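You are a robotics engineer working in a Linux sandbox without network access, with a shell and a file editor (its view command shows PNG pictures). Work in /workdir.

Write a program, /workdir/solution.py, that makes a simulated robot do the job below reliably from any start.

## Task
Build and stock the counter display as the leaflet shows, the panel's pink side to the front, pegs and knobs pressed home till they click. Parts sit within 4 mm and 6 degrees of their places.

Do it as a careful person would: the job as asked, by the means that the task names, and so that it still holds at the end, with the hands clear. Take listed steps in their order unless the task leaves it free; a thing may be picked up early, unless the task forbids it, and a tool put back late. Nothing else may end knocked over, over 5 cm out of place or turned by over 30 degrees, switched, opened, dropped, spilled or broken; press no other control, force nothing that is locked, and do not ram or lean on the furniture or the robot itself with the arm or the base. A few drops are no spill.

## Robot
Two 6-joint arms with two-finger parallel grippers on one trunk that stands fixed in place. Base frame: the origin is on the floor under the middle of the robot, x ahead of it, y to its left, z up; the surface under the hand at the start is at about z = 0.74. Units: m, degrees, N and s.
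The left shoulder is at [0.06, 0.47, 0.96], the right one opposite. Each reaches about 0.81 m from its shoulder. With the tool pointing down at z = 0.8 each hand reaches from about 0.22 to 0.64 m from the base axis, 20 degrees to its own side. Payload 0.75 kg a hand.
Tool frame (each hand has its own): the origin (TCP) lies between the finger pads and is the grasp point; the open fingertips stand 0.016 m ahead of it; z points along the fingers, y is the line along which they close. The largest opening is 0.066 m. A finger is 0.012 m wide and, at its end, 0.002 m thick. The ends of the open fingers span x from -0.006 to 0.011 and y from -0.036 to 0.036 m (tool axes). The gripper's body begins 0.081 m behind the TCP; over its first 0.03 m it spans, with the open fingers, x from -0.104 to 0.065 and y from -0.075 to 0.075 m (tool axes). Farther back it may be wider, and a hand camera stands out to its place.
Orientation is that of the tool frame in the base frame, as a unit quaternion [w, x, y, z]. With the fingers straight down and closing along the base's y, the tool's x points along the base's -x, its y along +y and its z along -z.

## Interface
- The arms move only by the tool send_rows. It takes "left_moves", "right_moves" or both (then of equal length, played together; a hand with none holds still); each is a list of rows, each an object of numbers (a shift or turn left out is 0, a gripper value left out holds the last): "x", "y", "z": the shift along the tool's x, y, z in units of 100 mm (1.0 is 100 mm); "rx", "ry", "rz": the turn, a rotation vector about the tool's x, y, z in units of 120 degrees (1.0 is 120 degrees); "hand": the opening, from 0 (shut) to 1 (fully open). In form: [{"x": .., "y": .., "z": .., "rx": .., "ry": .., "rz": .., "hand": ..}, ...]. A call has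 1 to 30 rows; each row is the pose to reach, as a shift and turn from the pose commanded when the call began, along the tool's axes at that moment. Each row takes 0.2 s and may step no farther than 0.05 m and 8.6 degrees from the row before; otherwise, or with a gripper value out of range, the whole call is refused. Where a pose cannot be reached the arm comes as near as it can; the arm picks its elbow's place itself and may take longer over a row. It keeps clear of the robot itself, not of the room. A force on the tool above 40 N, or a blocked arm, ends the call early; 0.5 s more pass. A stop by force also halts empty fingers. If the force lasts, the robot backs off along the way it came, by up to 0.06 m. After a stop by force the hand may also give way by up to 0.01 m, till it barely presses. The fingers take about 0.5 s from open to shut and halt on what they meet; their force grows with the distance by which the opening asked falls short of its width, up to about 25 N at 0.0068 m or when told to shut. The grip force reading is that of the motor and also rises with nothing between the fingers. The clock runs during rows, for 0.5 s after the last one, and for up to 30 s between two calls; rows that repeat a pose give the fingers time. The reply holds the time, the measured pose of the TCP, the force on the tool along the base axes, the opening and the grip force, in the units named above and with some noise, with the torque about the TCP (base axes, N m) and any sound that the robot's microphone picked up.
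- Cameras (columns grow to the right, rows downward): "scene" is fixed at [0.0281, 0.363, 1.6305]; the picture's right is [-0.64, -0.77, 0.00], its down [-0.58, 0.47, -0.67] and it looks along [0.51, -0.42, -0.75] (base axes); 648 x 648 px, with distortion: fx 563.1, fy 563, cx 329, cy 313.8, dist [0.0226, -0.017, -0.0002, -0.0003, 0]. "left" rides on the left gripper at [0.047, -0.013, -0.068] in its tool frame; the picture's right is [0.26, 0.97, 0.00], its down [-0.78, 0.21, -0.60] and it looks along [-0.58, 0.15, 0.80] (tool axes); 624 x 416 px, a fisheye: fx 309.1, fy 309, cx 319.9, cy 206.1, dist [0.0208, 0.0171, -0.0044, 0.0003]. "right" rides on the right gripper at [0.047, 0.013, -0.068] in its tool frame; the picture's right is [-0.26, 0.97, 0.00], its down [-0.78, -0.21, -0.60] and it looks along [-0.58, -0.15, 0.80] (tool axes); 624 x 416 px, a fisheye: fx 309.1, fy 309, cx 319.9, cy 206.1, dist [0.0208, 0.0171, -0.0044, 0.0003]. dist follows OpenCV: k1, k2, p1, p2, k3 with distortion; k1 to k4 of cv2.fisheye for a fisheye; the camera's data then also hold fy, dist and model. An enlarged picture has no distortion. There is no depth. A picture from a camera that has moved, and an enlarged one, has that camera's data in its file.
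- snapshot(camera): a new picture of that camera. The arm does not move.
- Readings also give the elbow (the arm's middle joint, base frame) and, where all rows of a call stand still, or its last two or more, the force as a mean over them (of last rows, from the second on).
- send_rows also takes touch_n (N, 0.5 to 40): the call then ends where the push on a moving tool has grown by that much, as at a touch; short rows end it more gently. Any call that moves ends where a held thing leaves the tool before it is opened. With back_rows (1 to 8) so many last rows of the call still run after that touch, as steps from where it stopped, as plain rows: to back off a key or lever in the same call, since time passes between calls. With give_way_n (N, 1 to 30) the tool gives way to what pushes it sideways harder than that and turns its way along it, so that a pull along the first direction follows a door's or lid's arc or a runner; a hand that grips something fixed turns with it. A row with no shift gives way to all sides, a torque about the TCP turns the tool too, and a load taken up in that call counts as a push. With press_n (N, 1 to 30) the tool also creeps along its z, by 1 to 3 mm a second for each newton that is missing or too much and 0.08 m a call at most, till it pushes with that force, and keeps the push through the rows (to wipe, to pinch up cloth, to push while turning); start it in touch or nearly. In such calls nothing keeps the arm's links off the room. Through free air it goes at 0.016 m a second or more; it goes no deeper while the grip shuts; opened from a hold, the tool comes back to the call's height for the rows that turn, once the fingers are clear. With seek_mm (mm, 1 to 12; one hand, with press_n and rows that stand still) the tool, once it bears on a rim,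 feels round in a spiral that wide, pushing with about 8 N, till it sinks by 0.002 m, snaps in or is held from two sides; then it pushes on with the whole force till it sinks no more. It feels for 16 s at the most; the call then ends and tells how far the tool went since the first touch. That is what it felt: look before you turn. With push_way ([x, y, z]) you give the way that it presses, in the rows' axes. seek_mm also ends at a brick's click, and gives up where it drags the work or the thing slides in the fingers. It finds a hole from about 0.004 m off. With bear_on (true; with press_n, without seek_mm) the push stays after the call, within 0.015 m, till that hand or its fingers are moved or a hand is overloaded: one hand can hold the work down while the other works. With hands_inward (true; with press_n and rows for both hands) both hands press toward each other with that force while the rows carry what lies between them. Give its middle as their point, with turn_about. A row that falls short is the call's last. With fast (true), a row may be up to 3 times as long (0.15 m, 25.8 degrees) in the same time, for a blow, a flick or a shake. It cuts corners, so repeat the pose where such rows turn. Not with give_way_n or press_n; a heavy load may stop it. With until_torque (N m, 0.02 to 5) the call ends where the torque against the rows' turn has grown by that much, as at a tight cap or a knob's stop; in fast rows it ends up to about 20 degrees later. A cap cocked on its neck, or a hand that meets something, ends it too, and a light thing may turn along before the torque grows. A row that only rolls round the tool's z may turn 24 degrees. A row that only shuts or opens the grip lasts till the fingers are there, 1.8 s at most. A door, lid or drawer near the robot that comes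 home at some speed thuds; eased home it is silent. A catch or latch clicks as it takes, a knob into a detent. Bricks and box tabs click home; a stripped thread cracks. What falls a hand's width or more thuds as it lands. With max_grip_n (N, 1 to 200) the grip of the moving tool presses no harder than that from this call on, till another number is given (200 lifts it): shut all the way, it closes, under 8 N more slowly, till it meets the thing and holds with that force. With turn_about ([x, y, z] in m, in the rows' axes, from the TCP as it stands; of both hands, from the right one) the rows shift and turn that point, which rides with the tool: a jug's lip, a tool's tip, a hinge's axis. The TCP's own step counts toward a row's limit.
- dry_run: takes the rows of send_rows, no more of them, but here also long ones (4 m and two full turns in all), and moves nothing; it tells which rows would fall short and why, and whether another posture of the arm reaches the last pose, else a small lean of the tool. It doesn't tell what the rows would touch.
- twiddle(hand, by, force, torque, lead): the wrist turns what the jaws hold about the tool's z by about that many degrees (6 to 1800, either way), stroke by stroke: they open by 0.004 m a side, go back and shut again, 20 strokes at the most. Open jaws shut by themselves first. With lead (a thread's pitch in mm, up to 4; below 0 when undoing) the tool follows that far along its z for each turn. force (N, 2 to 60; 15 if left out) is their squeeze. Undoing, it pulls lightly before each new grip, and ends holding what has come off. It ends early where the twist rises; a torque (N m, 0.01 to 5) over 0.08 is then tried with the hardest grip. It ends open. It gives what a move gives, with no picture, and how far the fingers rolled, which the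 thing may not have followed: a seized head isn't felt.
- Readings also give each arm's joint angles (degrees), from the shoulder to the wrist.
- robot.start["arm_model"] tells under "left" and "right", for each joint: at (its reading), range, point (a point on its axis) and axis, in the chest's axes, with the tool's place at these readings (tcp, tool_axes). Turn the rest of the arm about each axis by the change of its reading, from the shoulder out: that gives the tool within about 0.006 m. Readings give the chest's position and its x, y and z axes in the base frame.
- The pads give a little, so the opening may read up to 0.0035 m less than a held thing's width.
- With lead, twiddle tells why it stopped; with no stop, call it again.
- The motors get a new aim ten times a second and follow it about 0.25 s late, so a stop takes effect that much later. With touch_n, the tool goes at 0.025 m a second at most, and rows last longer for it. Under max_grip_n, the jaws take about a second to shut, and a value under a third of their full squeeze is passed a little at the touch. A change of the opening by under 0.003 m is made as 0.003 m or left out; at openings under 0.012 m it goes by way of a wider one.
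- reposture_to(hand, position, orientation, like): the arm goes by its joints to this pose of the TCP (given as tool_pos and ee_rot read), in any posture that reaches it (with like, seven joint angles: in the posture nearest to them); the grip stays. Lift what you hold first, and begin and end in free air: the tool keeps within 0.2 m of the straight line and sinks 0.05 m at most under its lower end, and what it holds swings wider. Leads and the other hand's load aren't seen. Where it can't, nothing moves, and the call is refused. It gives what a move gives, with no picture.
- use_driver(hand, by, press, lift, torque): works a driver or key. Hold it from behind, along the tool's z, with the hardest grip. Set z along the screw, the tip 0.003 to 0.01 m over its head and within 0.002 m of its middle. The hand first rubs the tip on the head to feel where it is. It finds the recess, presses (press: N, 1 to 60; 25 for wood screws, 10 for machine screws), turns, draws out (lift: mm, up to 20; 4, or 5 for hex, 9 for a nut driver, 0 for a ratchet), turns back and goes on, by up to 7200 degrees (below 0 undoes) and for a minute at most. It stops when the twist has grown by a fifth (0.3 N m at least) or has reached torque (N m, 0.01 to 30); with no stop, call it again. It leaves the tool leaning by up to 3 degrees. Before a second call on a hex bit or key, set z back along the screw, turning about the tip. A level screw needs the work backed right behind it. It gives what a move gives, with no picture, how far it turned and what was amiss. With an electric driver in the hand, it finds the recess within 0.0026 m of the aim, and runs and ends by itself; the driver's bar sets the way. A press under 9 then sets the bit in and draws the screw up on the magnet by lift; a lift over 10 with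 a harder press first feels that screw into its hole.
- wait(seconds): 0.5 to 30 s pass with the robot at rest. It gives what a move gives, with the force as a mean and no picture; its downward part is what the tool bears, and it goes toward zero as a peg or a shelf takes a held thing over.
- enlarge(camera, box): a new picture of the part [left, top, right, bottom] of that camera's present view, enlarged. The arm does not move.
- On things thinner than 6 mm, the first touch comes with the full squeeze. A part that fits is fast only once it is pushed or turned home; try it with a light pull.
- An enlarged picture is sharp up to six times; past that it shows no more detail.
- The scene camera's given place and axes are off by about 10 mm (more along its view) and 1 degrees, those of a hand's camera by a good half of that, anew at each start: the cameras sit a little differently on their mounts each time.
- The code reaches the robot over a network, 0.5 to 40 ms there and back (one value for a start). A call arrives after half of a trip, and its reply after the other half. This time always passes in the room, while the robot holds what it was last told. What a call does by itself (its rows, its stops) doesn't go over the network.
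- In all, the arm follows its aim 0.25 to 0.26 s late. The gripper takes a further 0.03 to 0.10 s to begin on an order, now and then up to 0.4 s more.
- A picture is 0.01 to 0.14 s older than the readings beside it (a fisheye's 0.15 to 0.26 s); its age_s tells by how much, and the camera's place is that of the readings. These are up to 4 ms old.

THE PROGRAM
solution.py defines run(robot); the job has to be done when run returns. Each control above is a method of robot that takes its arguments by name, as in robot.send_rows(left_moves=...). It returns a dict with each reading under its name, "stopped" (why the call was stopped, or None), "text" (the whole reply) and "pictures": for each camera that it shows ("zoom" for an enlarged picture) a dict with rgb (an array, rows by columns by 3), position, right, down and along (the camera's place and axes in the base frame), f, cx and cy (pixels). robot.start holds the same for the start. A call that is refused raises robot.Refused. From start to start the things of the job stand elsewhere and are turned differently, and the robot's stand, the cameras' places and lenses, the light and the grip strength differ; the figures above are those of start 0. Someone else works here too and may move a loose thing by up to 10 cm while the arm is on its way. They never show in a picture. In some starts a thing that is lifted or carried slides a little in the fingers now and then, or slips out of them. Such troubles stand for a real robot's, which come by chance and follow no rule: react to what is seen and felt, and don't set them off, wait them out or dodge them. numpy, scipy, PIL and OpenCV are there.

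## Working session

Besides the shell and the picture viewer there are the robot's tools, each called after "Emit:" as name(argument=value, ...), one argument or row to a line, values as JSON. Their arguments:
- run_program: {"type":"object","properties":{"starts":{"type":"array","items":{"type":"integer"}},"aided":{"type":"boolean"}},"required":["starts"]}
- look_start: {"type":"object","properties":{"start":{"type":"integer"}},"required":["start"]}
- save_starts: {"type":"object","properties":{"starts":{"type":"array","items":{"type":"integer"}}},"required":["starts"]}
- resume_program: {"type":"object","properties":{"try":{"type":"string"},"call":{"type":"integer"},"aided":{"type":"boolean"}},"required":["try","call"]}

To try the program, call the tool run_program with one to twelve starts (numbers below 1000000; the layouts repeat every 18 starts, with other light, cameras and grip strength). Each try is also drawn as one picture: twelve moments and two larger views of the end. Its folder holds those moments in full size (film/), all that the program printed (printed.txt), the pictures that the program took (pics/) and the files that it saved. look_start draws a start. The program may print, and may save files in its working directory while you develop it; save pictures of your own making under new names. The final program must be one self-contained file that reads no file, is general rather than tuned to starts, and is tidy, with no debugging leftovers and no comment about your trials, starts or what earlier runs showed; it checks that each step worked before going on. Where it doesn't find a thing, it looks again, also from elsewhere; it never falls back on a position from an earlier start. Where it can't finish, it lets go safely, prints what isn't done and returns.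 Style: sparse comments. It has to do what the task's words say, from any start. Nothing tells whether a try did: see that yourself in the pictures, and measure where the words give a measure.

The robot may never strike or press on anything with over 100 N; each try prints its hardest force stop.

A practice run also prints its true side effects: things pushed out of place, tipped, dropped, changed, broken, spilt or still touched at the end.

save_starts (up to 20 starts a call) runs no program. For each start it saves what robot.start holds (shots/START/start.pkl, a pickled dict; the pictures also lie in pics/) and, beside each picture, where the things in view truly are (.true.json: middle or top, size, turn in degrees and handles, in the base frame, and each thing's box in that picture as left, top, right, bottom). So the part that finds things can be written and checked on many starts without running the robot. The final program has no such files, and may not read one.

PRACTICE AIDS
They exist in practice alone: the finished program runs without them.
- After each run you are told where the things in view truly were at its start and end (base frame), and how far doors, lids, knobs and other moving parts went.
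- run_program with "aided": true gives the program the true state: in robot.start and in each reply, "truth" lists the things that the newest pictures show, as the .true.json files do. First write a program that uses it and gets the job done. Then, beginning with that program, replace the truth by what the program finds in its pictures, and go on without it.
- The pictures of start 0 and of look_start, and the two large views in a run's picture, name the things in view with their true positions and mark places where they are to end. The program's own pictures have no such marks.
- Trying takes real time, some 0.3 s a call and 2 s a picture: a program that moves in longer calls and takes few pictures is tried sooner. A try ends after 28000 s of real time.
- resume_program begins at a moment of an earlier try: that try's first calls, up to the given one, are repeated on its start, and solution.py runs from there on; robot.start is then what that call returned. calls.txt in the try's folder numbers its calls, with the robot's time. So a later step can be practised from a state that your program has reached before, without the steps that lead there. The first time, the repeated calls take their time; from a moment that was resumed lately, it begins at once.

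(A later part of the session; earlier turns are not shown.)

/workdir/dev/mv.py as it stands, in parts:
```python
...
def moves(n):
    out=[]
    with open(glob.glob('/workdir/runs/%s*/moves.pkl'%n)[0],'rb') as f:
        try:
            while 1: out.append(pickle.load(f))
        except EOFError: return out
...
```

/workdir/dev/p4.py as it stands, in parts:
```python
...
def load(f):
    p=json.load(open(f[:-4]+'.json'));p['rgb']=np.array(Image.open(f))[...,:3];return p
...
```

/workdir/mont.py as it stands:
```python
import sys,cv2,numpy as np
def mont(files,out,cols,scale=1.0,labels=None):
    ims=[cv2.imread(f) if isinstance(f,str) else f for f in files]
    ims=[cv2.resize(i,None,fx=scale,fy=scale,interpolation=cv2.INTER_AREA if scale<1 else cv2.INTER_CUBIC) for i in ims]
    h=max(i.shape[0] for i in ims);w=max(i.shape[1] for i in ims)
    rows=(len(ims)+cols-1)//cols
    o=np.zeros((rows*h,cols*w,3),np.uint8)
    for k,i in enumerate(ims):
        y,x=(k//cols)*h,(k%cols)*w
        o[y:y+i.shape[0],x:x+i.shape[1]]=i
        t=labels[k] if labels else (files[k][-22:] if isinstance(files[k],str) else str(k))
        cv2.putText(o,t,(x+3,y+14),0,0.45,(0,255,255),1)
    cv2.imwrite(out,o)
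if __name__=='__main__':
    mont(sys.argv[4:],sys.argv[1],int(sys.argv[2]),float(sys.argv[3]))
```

```bash
cd /workdir; ./lg 066_start27 | sed -n '/^#58/,/^#71/p' | cut -c1-200; cat > /tmp/q.py <<'E'
from lib import *
f=open('/workdir/runs/066_start27/moves.pkl','rb')
while True:
    try: m=pickle.load(f)
    except EOFError: break
    if 63<=m[0]<=69: print(m[0],m[1],m[2],np.round(m[3]/DEG),np.round(m[6]/DEG),m[8])
E
./py /tmp/q.py; cat dev/t10.py
```

```text
#58 {'left': 2} [0.4603, 0.1024, 0.7733] F[-13.5, 14.6, 3.2] w0.0425 g0.2
#59 {'left': 2} [0.4594, 0.1028, 0.7717] F[8.0, -8.8, -5.8] w0.0425 g0.1
#60 {'left': 2} [0.4578, 0.1043, 0.7706] F[16.4, -16.3, -6.6] w0.0425 g0.2
#61 {'left': 2} [0.4589, 0.1059, 0.7726] F[2.2, -3.4, -6.9] w0.0425 g0.1
#62 {'left': 2} [0.4608, 0.104, 0.7747] F[-8.0, 8.8, 2.1] w0.0425 g0.1
  > at knob [-0.1 -1.0 -1.1][-0.0 -0.2 -0.2] [43 51 64 -2 65 152]
#63 {'left': 1} [0.46, 0.1033, 0.7748] F[-2.5, 0.7, -0.2] w0.0262 g32.9
#64 {'left': 10} [0.4602, 0.1041, 0.8185] F[2.3, -1.8, -8.4] w0.0262 g32.9
#65 {'left': 17} [0.2661, 0.2569, 0.8048] F[0.9, 0.4, -1.8] w0.0257 g32.8
#66 {'left': 7} [0.2656, 0.2564, 0.7743] F[-0.3, 1.7, 30.8] w0.0257 g33.2
#67 {'left': 8} [0.2658, 0.2556, 0.7744] F[0.4, -0.7, 6.3] w0.0257 g32.2  stopped in row 6 (left hand): the force on the tool passed its limit at 41 N 
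#68 {'left': 1} [0.2657, 0.2555, 0.7744] F[1.01, -1.36, 1.28] w0.0415 g0.1 
#69 {'left': 8} [0.2663, 0.2569, 0.8179] F[0.1, 0.8, -10.8] w0.0415 g0.0 
#70 reposture_to {'hand': 'right'} [0.3657, -0.4257, 0.8242] F[0.0, -0.4, -1.1] w0.0564 g0.1 
#71 {'right': 30} [0.6007, -0.2876, 0.8308] F[-1.2, -0.9, -1.3] w0.0283 g0.1 
#580 {'left': 30} [0.5336, 0.346, 1.304] F[1.5, -1.3, -6.4] w0.0 g23.8 
#581 {'left': 26} [0.4762, 0.0687, 0.9443] F[-18.2, 11.9, -2.4] w0.0 g24.0 
#582 {'left': 12} [0.4518, -0.0319, 0.9088] F[14.8, -11.2, -0.8] w0.0 g24.0 
#583 {'left': 5} [0.4524, -0.0311, 0.9079] F[15.5, -12.4, -5.6] w0.0 g24.5 
   see 0584_146_l panel 0.88 192 [0.6 5.6 0.3][-2.1 0.1 0.2]
#585 {'left': 6} [0.4465, -0.0535, 0.8977] F[-16.3, 13.7, 3.1] w0.0 g24.0 
   see 0586_147_l panel 0.93 172 [0.0 -0.5 0.3][0.1 -0.0 0.0]
#587 {'left': 7} [0.4397, -0.0691, 0.8877] F[-20.0, 19.0, 2.7] w0.0 g24.3 
#588 {'left': 4} [0.4355, -0.0691, 0.8891] F[26.7, -20.7, -5.5] w0.0 g23.8 
#589 {'left': 4} [0.4331, -0.068, 0.8877] F[26.9, -20.9, -5.6] w0.0 g24.7 
  > braced [-1.0 0.3 -0.8][0.2 -0.4 0.1] [40 62 40 64 71 11]
#590 {'right': 3} [0.3932, -0.0923, 0.9057] F[-12.7, -15.4, 0.0] w0.0086 g33.3 
  > press 2.0 2.0 [0.9 0.1 0.2] [-0.1 -0.0 0.3] [-13 -15 0] [26 -19 -6]
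#591 {'left': 1} [0.4326, -0.0681, 0.8882] F[16.3, -12.1, -2.1] w0.0 g23.4 
#592 {'right': 3} [0.394, -0.0919, 0.9058] F[-13.2, -13.7, 0.8] w0.0086 g33.0 
  > press 4.5 4.5 [1.7 0.5 0.3] [-0.3 0.1 0.4] [-13 -14 1] [16 -10 -2]
#593 {'left': 1} [0.4326, -0.0676, 0.8877] F[21.4, -13.3, -3.2] w0.0 g23.8 
#594 {'right': 3} [0.3947, -0.0918, 0.9056] F[-13.6, -8.3, 3.1] w0.0086 g32.9 
  > press 7.0 7.0 [2.4 0.6 0.1] [0.1 1.1 -0.3] [-14 -8 3] [20 -12 -3]
#595 {'left': 1} [0.4326, -0.067, 0.8894] F[-7.3, 12.1, -2.8] w0.0 g24.3 
#596 {'right': 3} [0.396, -0.0917, 0.9055] F[-20.9, -18.1, -0.1] w0.0086 g33.1 
  > press 9.5 9.5 [3.8 0.7 -0.1] [-0.0 1.0 2.8] [-21 -18 -0] [-5 10 -2]
#597 {'left': 1} [0.4331, -0.0673, 0.8919] F[-5.8, 13.0, -2.1] w0.0 g23.6 
#598 {'right': 3} [0.3965, -0.0919, 0.9057] F[-22.3, -15.5, -0.5] w0.0086 g33.0 
  > press 12.0 12.0 [4.3 0.5 0.1] [0.1 0.7 4.5] [-22 -16 -0] [-4 11 -2]
#599 {'left': 1} [0.4301, -0.0691, 0.8915] F[9.9, 1.2, -1.1] w0.0 g23.4 heard: snap 
#600 {'right': 3} [0.3979, -0.0917, 0.9055] F[-17.9, -6.8, 4.5] w0.0086 g32.8 
  > press 14.5 14.5 [5.7 0.7 -0.1] [-2.2 -0.6 3.9] [-18 -7 4] [10 2 -1]
#601 {'right': 1} [0.398, -0.0918, 0.9054] F[-1.3, 14.2, 3.6] w0.0086 g33.2 
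#602 {'left': 1} [0.4309, -0.0685, 0.8915] F[12.1, -2.7, -0.8] w0.0 g23.5 
#603 {'right': 1} [0.398, -0.0917, 0.9054] F[1.5, 12.5, 2.3] w0.0086 g32.5 
#604 {'left': 1} [0.431, -0.0685, 0.8915] F[-4.2, 7.2, -0.4] w0.0 g24.1 
#605 {'right': 1} [0.3979, -0.0917, 0.9054] F[4.9, 10.2, 1.0] w0.0086 g32.6 
#606 {'left': 1} [0.4321, -0.0687, 0.8899] F[2.2, -2.9, -0.6] w0.0 g23.9 
#607 {'left': 8} [0.4568, -0.0323, 0.9109] F[0.7, -1.8, -7.3] w0.0 g24.2 
#608 {'right': 2} [0.3972, -0.0918, 0.9058] F[0.0, 0.6, -1.9] w0.0086 g32.9 
#609 {'right': 1} [0.3972, -0.0918, 0.9058] F[4.49, 7.23, -0.34] w0.0235 g0.0 
#610 {'right': 8} [0.3841, -0.0825, 0.9504] F[2.7, 2.7, -7.3] w0.0235 g0.1 
   see 0611_148_r panel 0.75 34 [-0.0 -0.0 0.0][0.0 -0.0 0.0]
   see 0611_148_r peg 0.86 191 [1.6 0.3 0.1][-0.5 -0.1 0.0]
  > left peg (np.float64(0.8601311190003521), np.float64(191.80923953707853)) [0.1 -0.0 0.0][-0.3 -0.1 0.0]
CHECKPOINT peg4 611
STEP redcard t=951.0 02:05:30
GRASP red card right [16.0 0.0 3.0] z [-0.42 0.00 -0.91] x [0.91 0.00 -0.42] -0.96
#612 reposture_to {'hand': 'left'} [0.4577, -0.0326, 0.9143] F[2.6, -0.7, -1.4] w0.0 g24.1 
#613 {'left': 19} [0.2739, 0.4496, 1.0671] F[1.6, 0.8, -0.2] w0.0 g23.7 
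#614 reposture_to {'hand': 'right'} [0.3838, -0.0814, 0.9534] F[3.3, 6.3, 1.3] w0.0235 g0.1 
#615 {'right': 30} [0.6184, -0.4783, 0.8616] F[18.9, -2.3, 0.0] w0.0166 g0.1 
   see 0616_149_r red card 0.51 131 [1.4 -0.6 -0.7][6.6 -0.8 0.8]
#617 {'right': 6} [0.6141, -0.4676, 0.8435] F[24.2, -4.0, -2.8] w0.0166 g0.0 
   see 0618_150_r red card 0.39 96 [-0.1 0.4 0.2][0.0 -0.9 -0.0]
the red card is not where it was
#619 {'left': 6} [0.2745, 0.4478, 1.0676] F[-0.5, -1.5, 0.1] w0.0 g24.0 
#620 {'right': 21} [0.5602, -0.4767, 0.8909] F[11.9, -1.4, -1.1] w0.066 g0.0 
#622 {'right': 22} [0.5946, -0.4954, 0.8662] F[-15.4, 0.8, 2.1] w0.066 g0.1 
#623 {'right': 6} [0.5988, -0.4972, 0.8641] F[8.7, -1.3, -1.5] w0.066 g0.0 
#625 {'right': 18} [0.5999, -0.3575, 0.917] F[4.8, 2.9, -0.3] w0.066 g0.1 
GRASP red card right [16.0 0.0 3.0] z [-0.42 0.00 -0.91] x [0.91 0.00 -0.42] -1.05
#627 {'right': 24} [0.6203, -0.4797, 0.8642] F[-3.1, 0.8, -2.4] w0.0168 g0.0 
   see 0628_151_r red card 0.44 111 [-0.3 -1.0 0.1][4.3 -0.0 0.1]
the red card is not where it was
#629 {'left': 6} [0.2735, 0.4493, 1.0672] F[0.0, 1.3, -0.7] w0.0 g23.8 
#630 {'right': 18} [0.5693, -0.4673, 0.8885] F[4.5, -0.1, -0.9] w0.0658 g0.0 
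#632 {'right': 24} [0.584, -0.5294, 0.8706] F[-5.8, 2.9, -2.6] w0.0658 g0.0 
#634 {'right': 16} [0.6119, -0.401, 0.9098] F[3.3, 1.0, 1.1] w0.0658 g0.1 
GRASP red card right [16.0 0.0 3.0] z [-0.42 0.00 -0.91] x [0.91 0.00 -0.42] -0.94
#636 {'right': 23} [0.6164, -0.4703, 0.8666] F[-23.5, 2.8, -0.9] w0.0168 g0.1 
#637 {'right': 7} [0.6171, -0.4787, 0.8649] F[9.2, -0.7, -0.8] w0.0168 g0.1 
   see 0638_152_r red card 0.84 219 [0.8 -0.0 -0.1][-3.6 0.4 -0.9]
#639 {'right': 6} [0.6207, -0.4707, 0.843] F[-25.1, 1.7, 0.0] w0.0168 g0.0 
   see 0640_153_r red card 0.86 216 [0.1 -0.4 0.1][-0.1 -0.2 -0.1]
#641 {'right': 7} [0.6193, -0.4613, 0.8231] F[4.1, -1.7, 4.8] w0.0168 g0.1 
#642 {'right': 2} [0.6213, -0.4609, 0.8235] F[-25.3, 2.7, 1.5] w0.0168 g0.1 
#643 {'right': 2} [0.6217, -0.4616, 0.8233] F[9.7, -1.2, -5.6] w0.0168 g0.0 
#644 {'right': 2} [0.6205, -0.4615, 0.8232] F[28.6, -3.8, -4.7] w0.0168 g0.0 
#645 {'right': 2} [0.6204, -0.4614, 0.8254] F[28.9, -3.4, -4.0] w0.0168 g0.0 
#646 {'right': 2} [0.6193, -0.4607, 0.821] F[10.3, -1.3, 2.9] w0.0168 g0.1 
  > at red card [1.2 1.0 3.2][0.1 -0.1 0.2] [6 54 51 -21 80 100]
#647 {'right': 1} [0.6198, -0.4609, 0.8217] F[12.7, -1.8, 0.7] w0.0012 g32.6 
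#648 {'right': 8} [0.6206, -0.4609, 0.86] F[6.5, -0.5, -7.0] w0.0012 g32.7 
#649 reposture_to {'hand': 'right'} [0.6207, -0.4614, 0.8601] F[-3.0, 0.9, -2.7] w0.0012 g33.0 
#650 {'right': 30} [0.324, 0.0461, 0.9454] F[18.3, 24.5, 2.2] w0.0012 g33.3 
#651 {'right': 12} [0.3314, 0.0643, 0.9009] F[-1.1, 0.5, -0.9] w0.0012 g33.2 
#652 {'left': 26} [0.254, 0.1558, 0.918] F[-2.6, -1.1, -5.0] w0.0 g23.8 
   see 0653_154_l base 0.96 197 [-0.8 -0.6 -1.8][-0.1 0.2 -0.0]
   see 0653_154_l panel 0.99 68 [0.2 0.1 -0.2][-0.0 0.0 -0.0]
   see 0653_154_l peg 0.88 68 [0.0 0.2 0.1][0.2 -0.1 0.0]
   see 0653_154_l red card 0.83 117 [-0.6 0.7 -1.1][-0.1 -1.7 -1.9]
   see 0654_155_r red card 0.65 37 [-1.0 0.1 0.6][0.0 -0.0 0.1]
   see 0653_154_l red card 0.84 117 [-0.8 0.6 -1.1][-0.0 -1.8 -2.0]
   see 0654_155_r red card 0.68 38 [-1.1 0.2 0.5][-0.1 0.1 0.2]
   see 0653_154_l red card 0.85 119 [-0.7 0.7 8.9][-0.1 -2.0 -1.8]
   see 0654_155_r red card 0.68 35 [-1.0 0.0 0.6][-0.0 -0.0 0.1]
  > regarded red card aside [0.0 -0.2 0.2] gaps [19.3] sd [0.82 0.74 0.48] tilt [0.3 -1.9 -1.7]
#655 {'right': 5} [0.3392, 0.0641, 0.9003] F[-9.4, -12.6, 0.1] w0.0012 g33.2 
#656 {'right': 4} [0.3453, 0.0634, 0.8992] F[-11.6, -17.2, -1.3] w0.0012 g32.9 
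   see 0657_156_l panel 0.00 0 [-0.4 -0.3 0.6][0.1 0.1 0.0]
   see 0657_156_l peg 0.82 80 [1.0 1.1 0.4][0.1 0.1 0.1]
   see 0657_156_l red card 0.78 181 [0.1 -0.1 0.8][-0.1 0.4 -0.0]
   see 0658_157_l base 0.95 193 [1.5 0.9 0.1][0.0 -0.2 0.1]
   see 0658_157_l panel 1.00 69 [-0.0 -0.0 0.1][-0.0 0.0 0.0]
   see 0658_157_l peg 0.94 45 [0.2 -0.2 0.1][-0.2 -0.0 -0.0]
   see 0658_157_l red card 0.89 133 [0.2 0.5 -0.1][0.3 -0.4 -0.2]
   see 0659_158_r red card 0.75 41 [-0.6 -0.1 -0.1][-0.2 0.4 0.1]
   see 0658_157_l red card 0.88 134 [0.4 0.8 -0.1][0.3 -0.5 -0.1]
   see 0659_158_r red card 0.73 39 [-0.8 -0.5 -0.1][-0.2 0.4 0.0]
   see 0658_157_l red card 0.88 130 [0.9 1.2 9.7][-0.0 -0.2 -0.0]
   see 0659_158_r red card 0.74 43 [-1.5 -1.0 0.2][0.0 0.3 -0.1]
  > regarded red card aside [0.0 -0.8 -1.3] gaps [6.5] sd [0.79 0.73 0.41] tilt [-0.1 0.0 0.1]
  > seen red card aside [0.0 -0.8 -1.3] gaps [6.5] sd [0.79 0.73 0.41] tilt [-0.1 0.0 0.1]
#660 {'right': 3} [0.3484, 0.0634, 0.8997] F[-12.0, -16.9, -1.2] w0.0012 g33.5 
  > eased red card aside [-0.0 0.3 -0.1] gaps [3.4] sd [0.80 0.74 0.42] tilt [0.0 0.2 -0.1]
#661 {'right': 12} [0.3643, 0.0639, 0.8997] F[-13.8, -18.6, -2.0] w0.0012 g33.0 
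  > pecked red card aside [0.0 -0.0 -0.0] gaps [-12.2] sd [0.84 0.79 0.47] tilt [0.3 -0.1 0.1]
   see 0662_159_l panel 0.44 32 [-0.4 -0.3 0.6][0.1 0.1 0.0]
   see 0662_159_l peg 0.88 123 [1.2 -0.1 -0.6][-0.3 1.1 0.0]
   see 0662_159_l red card 0.87 196 [-0.4 0.1 0.5][-0.1 0.2 -0.1]
  > seen red card aside [0.0 -0.5 0.3] gaps [-12.9] sd [0.68 0.65 0.29] tilt [0.0 0.1 -0.1]
#663 {'right': 7} [0.3795, 0.065, 0.8971] F[-14.5, -19.1, -2.2] w0.0012 g33.0 
   see 0664_160_l panel 0.62 62 [-0.1 -0.1 0.4][0.0 0.1 0.0]
   see 0664_160_l peg 0.88 119 [0.2 -0.1 -0.0][-0.2 -0.1 -0.0]
   see 0664_160_l red card 0.79 182 [0.4 0.2 0.2][0.3 -0.5 -0.3]
  > seen red card aside [0.0 -0.9 0.4] gaps [-28.5] sd [0.63 0.55 0.23] tilt [0.4 -0.3 -0.3]
#665 {'right': 2} [0.3801, 0.0649, 0.8993] F[5.7, 7.0, 0.3] w0.0012 g32.7 
#666 {'right': 1} [0.3803, 0.0657, 0.8995] F[8.22, 11.47, 1.97] w0.012 g0.1 
#667 {'right': 8} [0.3822, 0.0428, 0.9375] F[6.0, 8.9, -4.3] w0.012 g0.1 
   see 0668_161_l panel 1.00 154 [-0.0 -0.0 0.3][-0.0 -0.0 0.0]
   see 0668_161_l peg 0.85 118 [0.0 -0.2 -0.1][-0.3 -0.0 -0.0]
   see 0668_161_l red card 0.89 245 [0.7 1.2 0.0][0.7 1.8 -0.3]
  > left red card ((0.8852035), (245.20137)) [0.6 1.1 0.0][0.8 1.8 -0.3]
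CHECKPOINT redcard 668
STEP yellowcard t=1057.2 02:06:55
GRASP yellow card right [16.0 0.0 3.0] z [-0.34 0.00 -0.94] x [0.94 0.00 -0.34] -0.19
#669 {'right': 22} [0.5641, -0.3907, 0.8677] F[2.6, -0.1, -2.2] w0.017 g0.0 
   see 0670_162_r yellow card 0.48 97 [-0.4 -4.0 0.1][1.5 -0.3 -1.3]
the yellow card is not where it was
#671 {'left': 26} [0.2742, 0.4492, 1.0677] F[3.0, -1.1, 1.0] w0.0 g24.8 
#672 {'right': 15} [0.5135, -0.3426, 0.8672] F[0.6, -0.7, -1.0] w0.066 g0.1 
#674 {'right': 13} [0.5688, -0.419, 0.9183] F[5.6, 0.1, 0.3] w0.066 g0.0 
#676 {'right': 21} [0.5521, -0.2835, 0.8786] F[0.1, -0.6, -1.6] w0.066 g0.1 
#678 {'right': 24} [0.5934, -0.384, 0.8909] F[-11.1, -2.1, -4.2] w0.066 g0.0 
#680 {'right': 24} [0.2758, -0.4624, 1.0701] F[4.0, 0.4, 2.4] w0.066 g0.0 
#681 {'left': 16} [0.5031, 0.3977, 1.047] F[-7.3, 1.6, -4.7] w0.066 g0.0 
#683 {'left': 12} [0.4047, 0.1663, 1.1259] F[4.7, -7.7, 6.6] w0.066 g0.1 
#685 {'left': 18} [0.3927, 0.1374, 1.0684] F[-8.0, 6.6, -7.1] w0.066 g0.1 
#687 {'left': 10} [0.4368, 0.0854, 1.101] F[-14.8, 10.8, -11.1] w0.066 g0.1 
#689 {'left': 14} [0.4656, 0.0881, 1.0743] F[-7.8, 8.0, -8.7] w0.066 g0.0 
#691 {'left': 18} [0.2752, 0.4493, 1.0666] F[1.4, 2.2, -1.3] w0.066 g0.0 
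#692 reposture_to {'hand': 'right'} [0.2752, -0.462, 1.0711] F[-0.7, -0.1, -1.3] w0.066 g0.0 
#693 {'right': 16} [0.5036, -0.3983, 1.0461] F[-5.3, 0.1, -3.5] w0.066 g0.1 
#695 {'right': 12} [0.4059, -0.166, 1.1249] F[5.2, 5.7, 4.5] w0.066 g0.1 
#697 {'right': 18} [0.3922, -0.1371, 1.0654] F[-4.9, -3.2, -5.7] w0.066 g0.1 
#699 {'right': 10} [0.4383, -0.085, 1.0988] F[-5.2, -3.4, -5.9] w0.066 g0.1 
#701 {'right': 14} [0.4647, -0.0874, 1.0764] F[-3.5, -4.4, -4.9] w0.066 g0.1 
#703 {'right': 17} [0.2738, -0.4622, 1.0685] F[0.9, -1.9, -0.2] w0.066 g0.0 
GRASP yellow card right [16.0 0.0 3.0] z [-0.34 0.00 -0.94] x [0.94 0.00 -0.34] -0.4
#704 {'right': 21} [0.5724, -0.3905, 0.8679] F[8.7, 0.6, 0.1] w0.0168 g0.0 
   see 0705_163_r yellow card 0.45 116 [0.2 6.7 -0.1][-2.6 0.5 -6.6]
the yellow card is not where it was
#706 {'left': 6} [0.2737, 0.4483, 1.0661] F[1.0, 1.3, -4.0] w0.066 g0.1 
#707 {'right': 17} [0.5213, -0.3768, 0.8902] F[-1.0, -0.5, -2.1] w0.066 g0.1 
#709 {'right': 18} [0.5477, -0.4147, 0.8917] F[2.9, 0.0, -1.8] w0.066 g0.0 
#711 {'right': 25} [0.5456, -0.3224, 0.8701] F[6.5, 2.9, -1.3] w0.066 g0.1 
63 left ['clasp', 'pick_round', 'set_aside'] [ 43.  51.  64.  -2.  65. 152.] [ 43.  51.  64.  -2.  65. 152.] True
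64 left ['follow', 'line', 'lift'] [ 43.  51.  64.  -2.  65. 152.] [ 43.  47.  63.  -2.  70. 152.] True
65 left ['follow', 'travel', 'set_down'] [ 43.  47.  63.  -2.  70. 152.] [ 47.  11. 132.  -3.  37.  96.] True
66 left ['follow', 'line', 'set_down'] [ 47.  11. 132.  -3.  37.  96.] [ 47.  16. 133.  -3.  31.  96.] True
67 left ['follow', 'line', 'set_down'] [ 47.  16. 133.  -3.  31.  96.] [ 47.  16. 133.  -2.  31.  95.] False
68 left ['grip', 'release', 'set_down'] [ 47.  16. 133.  -2.  31.  95.] [ 47.  16. 133.  -2.  31.  95.] True
69 left ['follow', 'line', 'release'] [ 47.  16. 133.  -2.  31.  95.] [ 47.   9. 131.  -2.  40.  95.] True
from dry import *
import dry as D
def built(k):
    w=cp('064_start7/header',Builder);T=truth(k);ks=sorted([t for t in T if 'knob' in t['name']],key=lambda t:-t['centre'][1])
    for b,t in zip(w.knobs,ks):
        c=np.array(t['centre']);
        if c[1]<.2 and c[0]<.5: c[:2]=(.3,.3) if b is w.knobs[1] else (.4,.36)
        b.local=pose(c,spin(2,(t['yaw']-90)*DEG)@spin(1,t['tilt']*DEG));b.parent=None
    for b,p in zip(w.tubs,((.382,-.342),(.26,-.266),(.3,.2))): b.local=pose((*p,.782))
    def orient(knob): knob.shape=knob_shape();print('   lies',np.round(knob.position,3),round(np.arccos(knob.pose[2,2])/DEG))
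    w.orient=orient;return w
for k in map(int,sys.argv[1:]):
    w=built(k);print('LAYOUT',k)
    for knob,post in zip(w.knobs,sorted(w.posts,key=lambda p:-p.position[1])):
        t0=time.time()
        old=w.press;w.press=lambda a,*r:print('   press at',np.round(a.joints/DEG)) or True
        try: w.cap_post(knob,post);print('   ok',round(time.time()-t0,1))
        except Trouble as e: print('TROUBLE',e)
```

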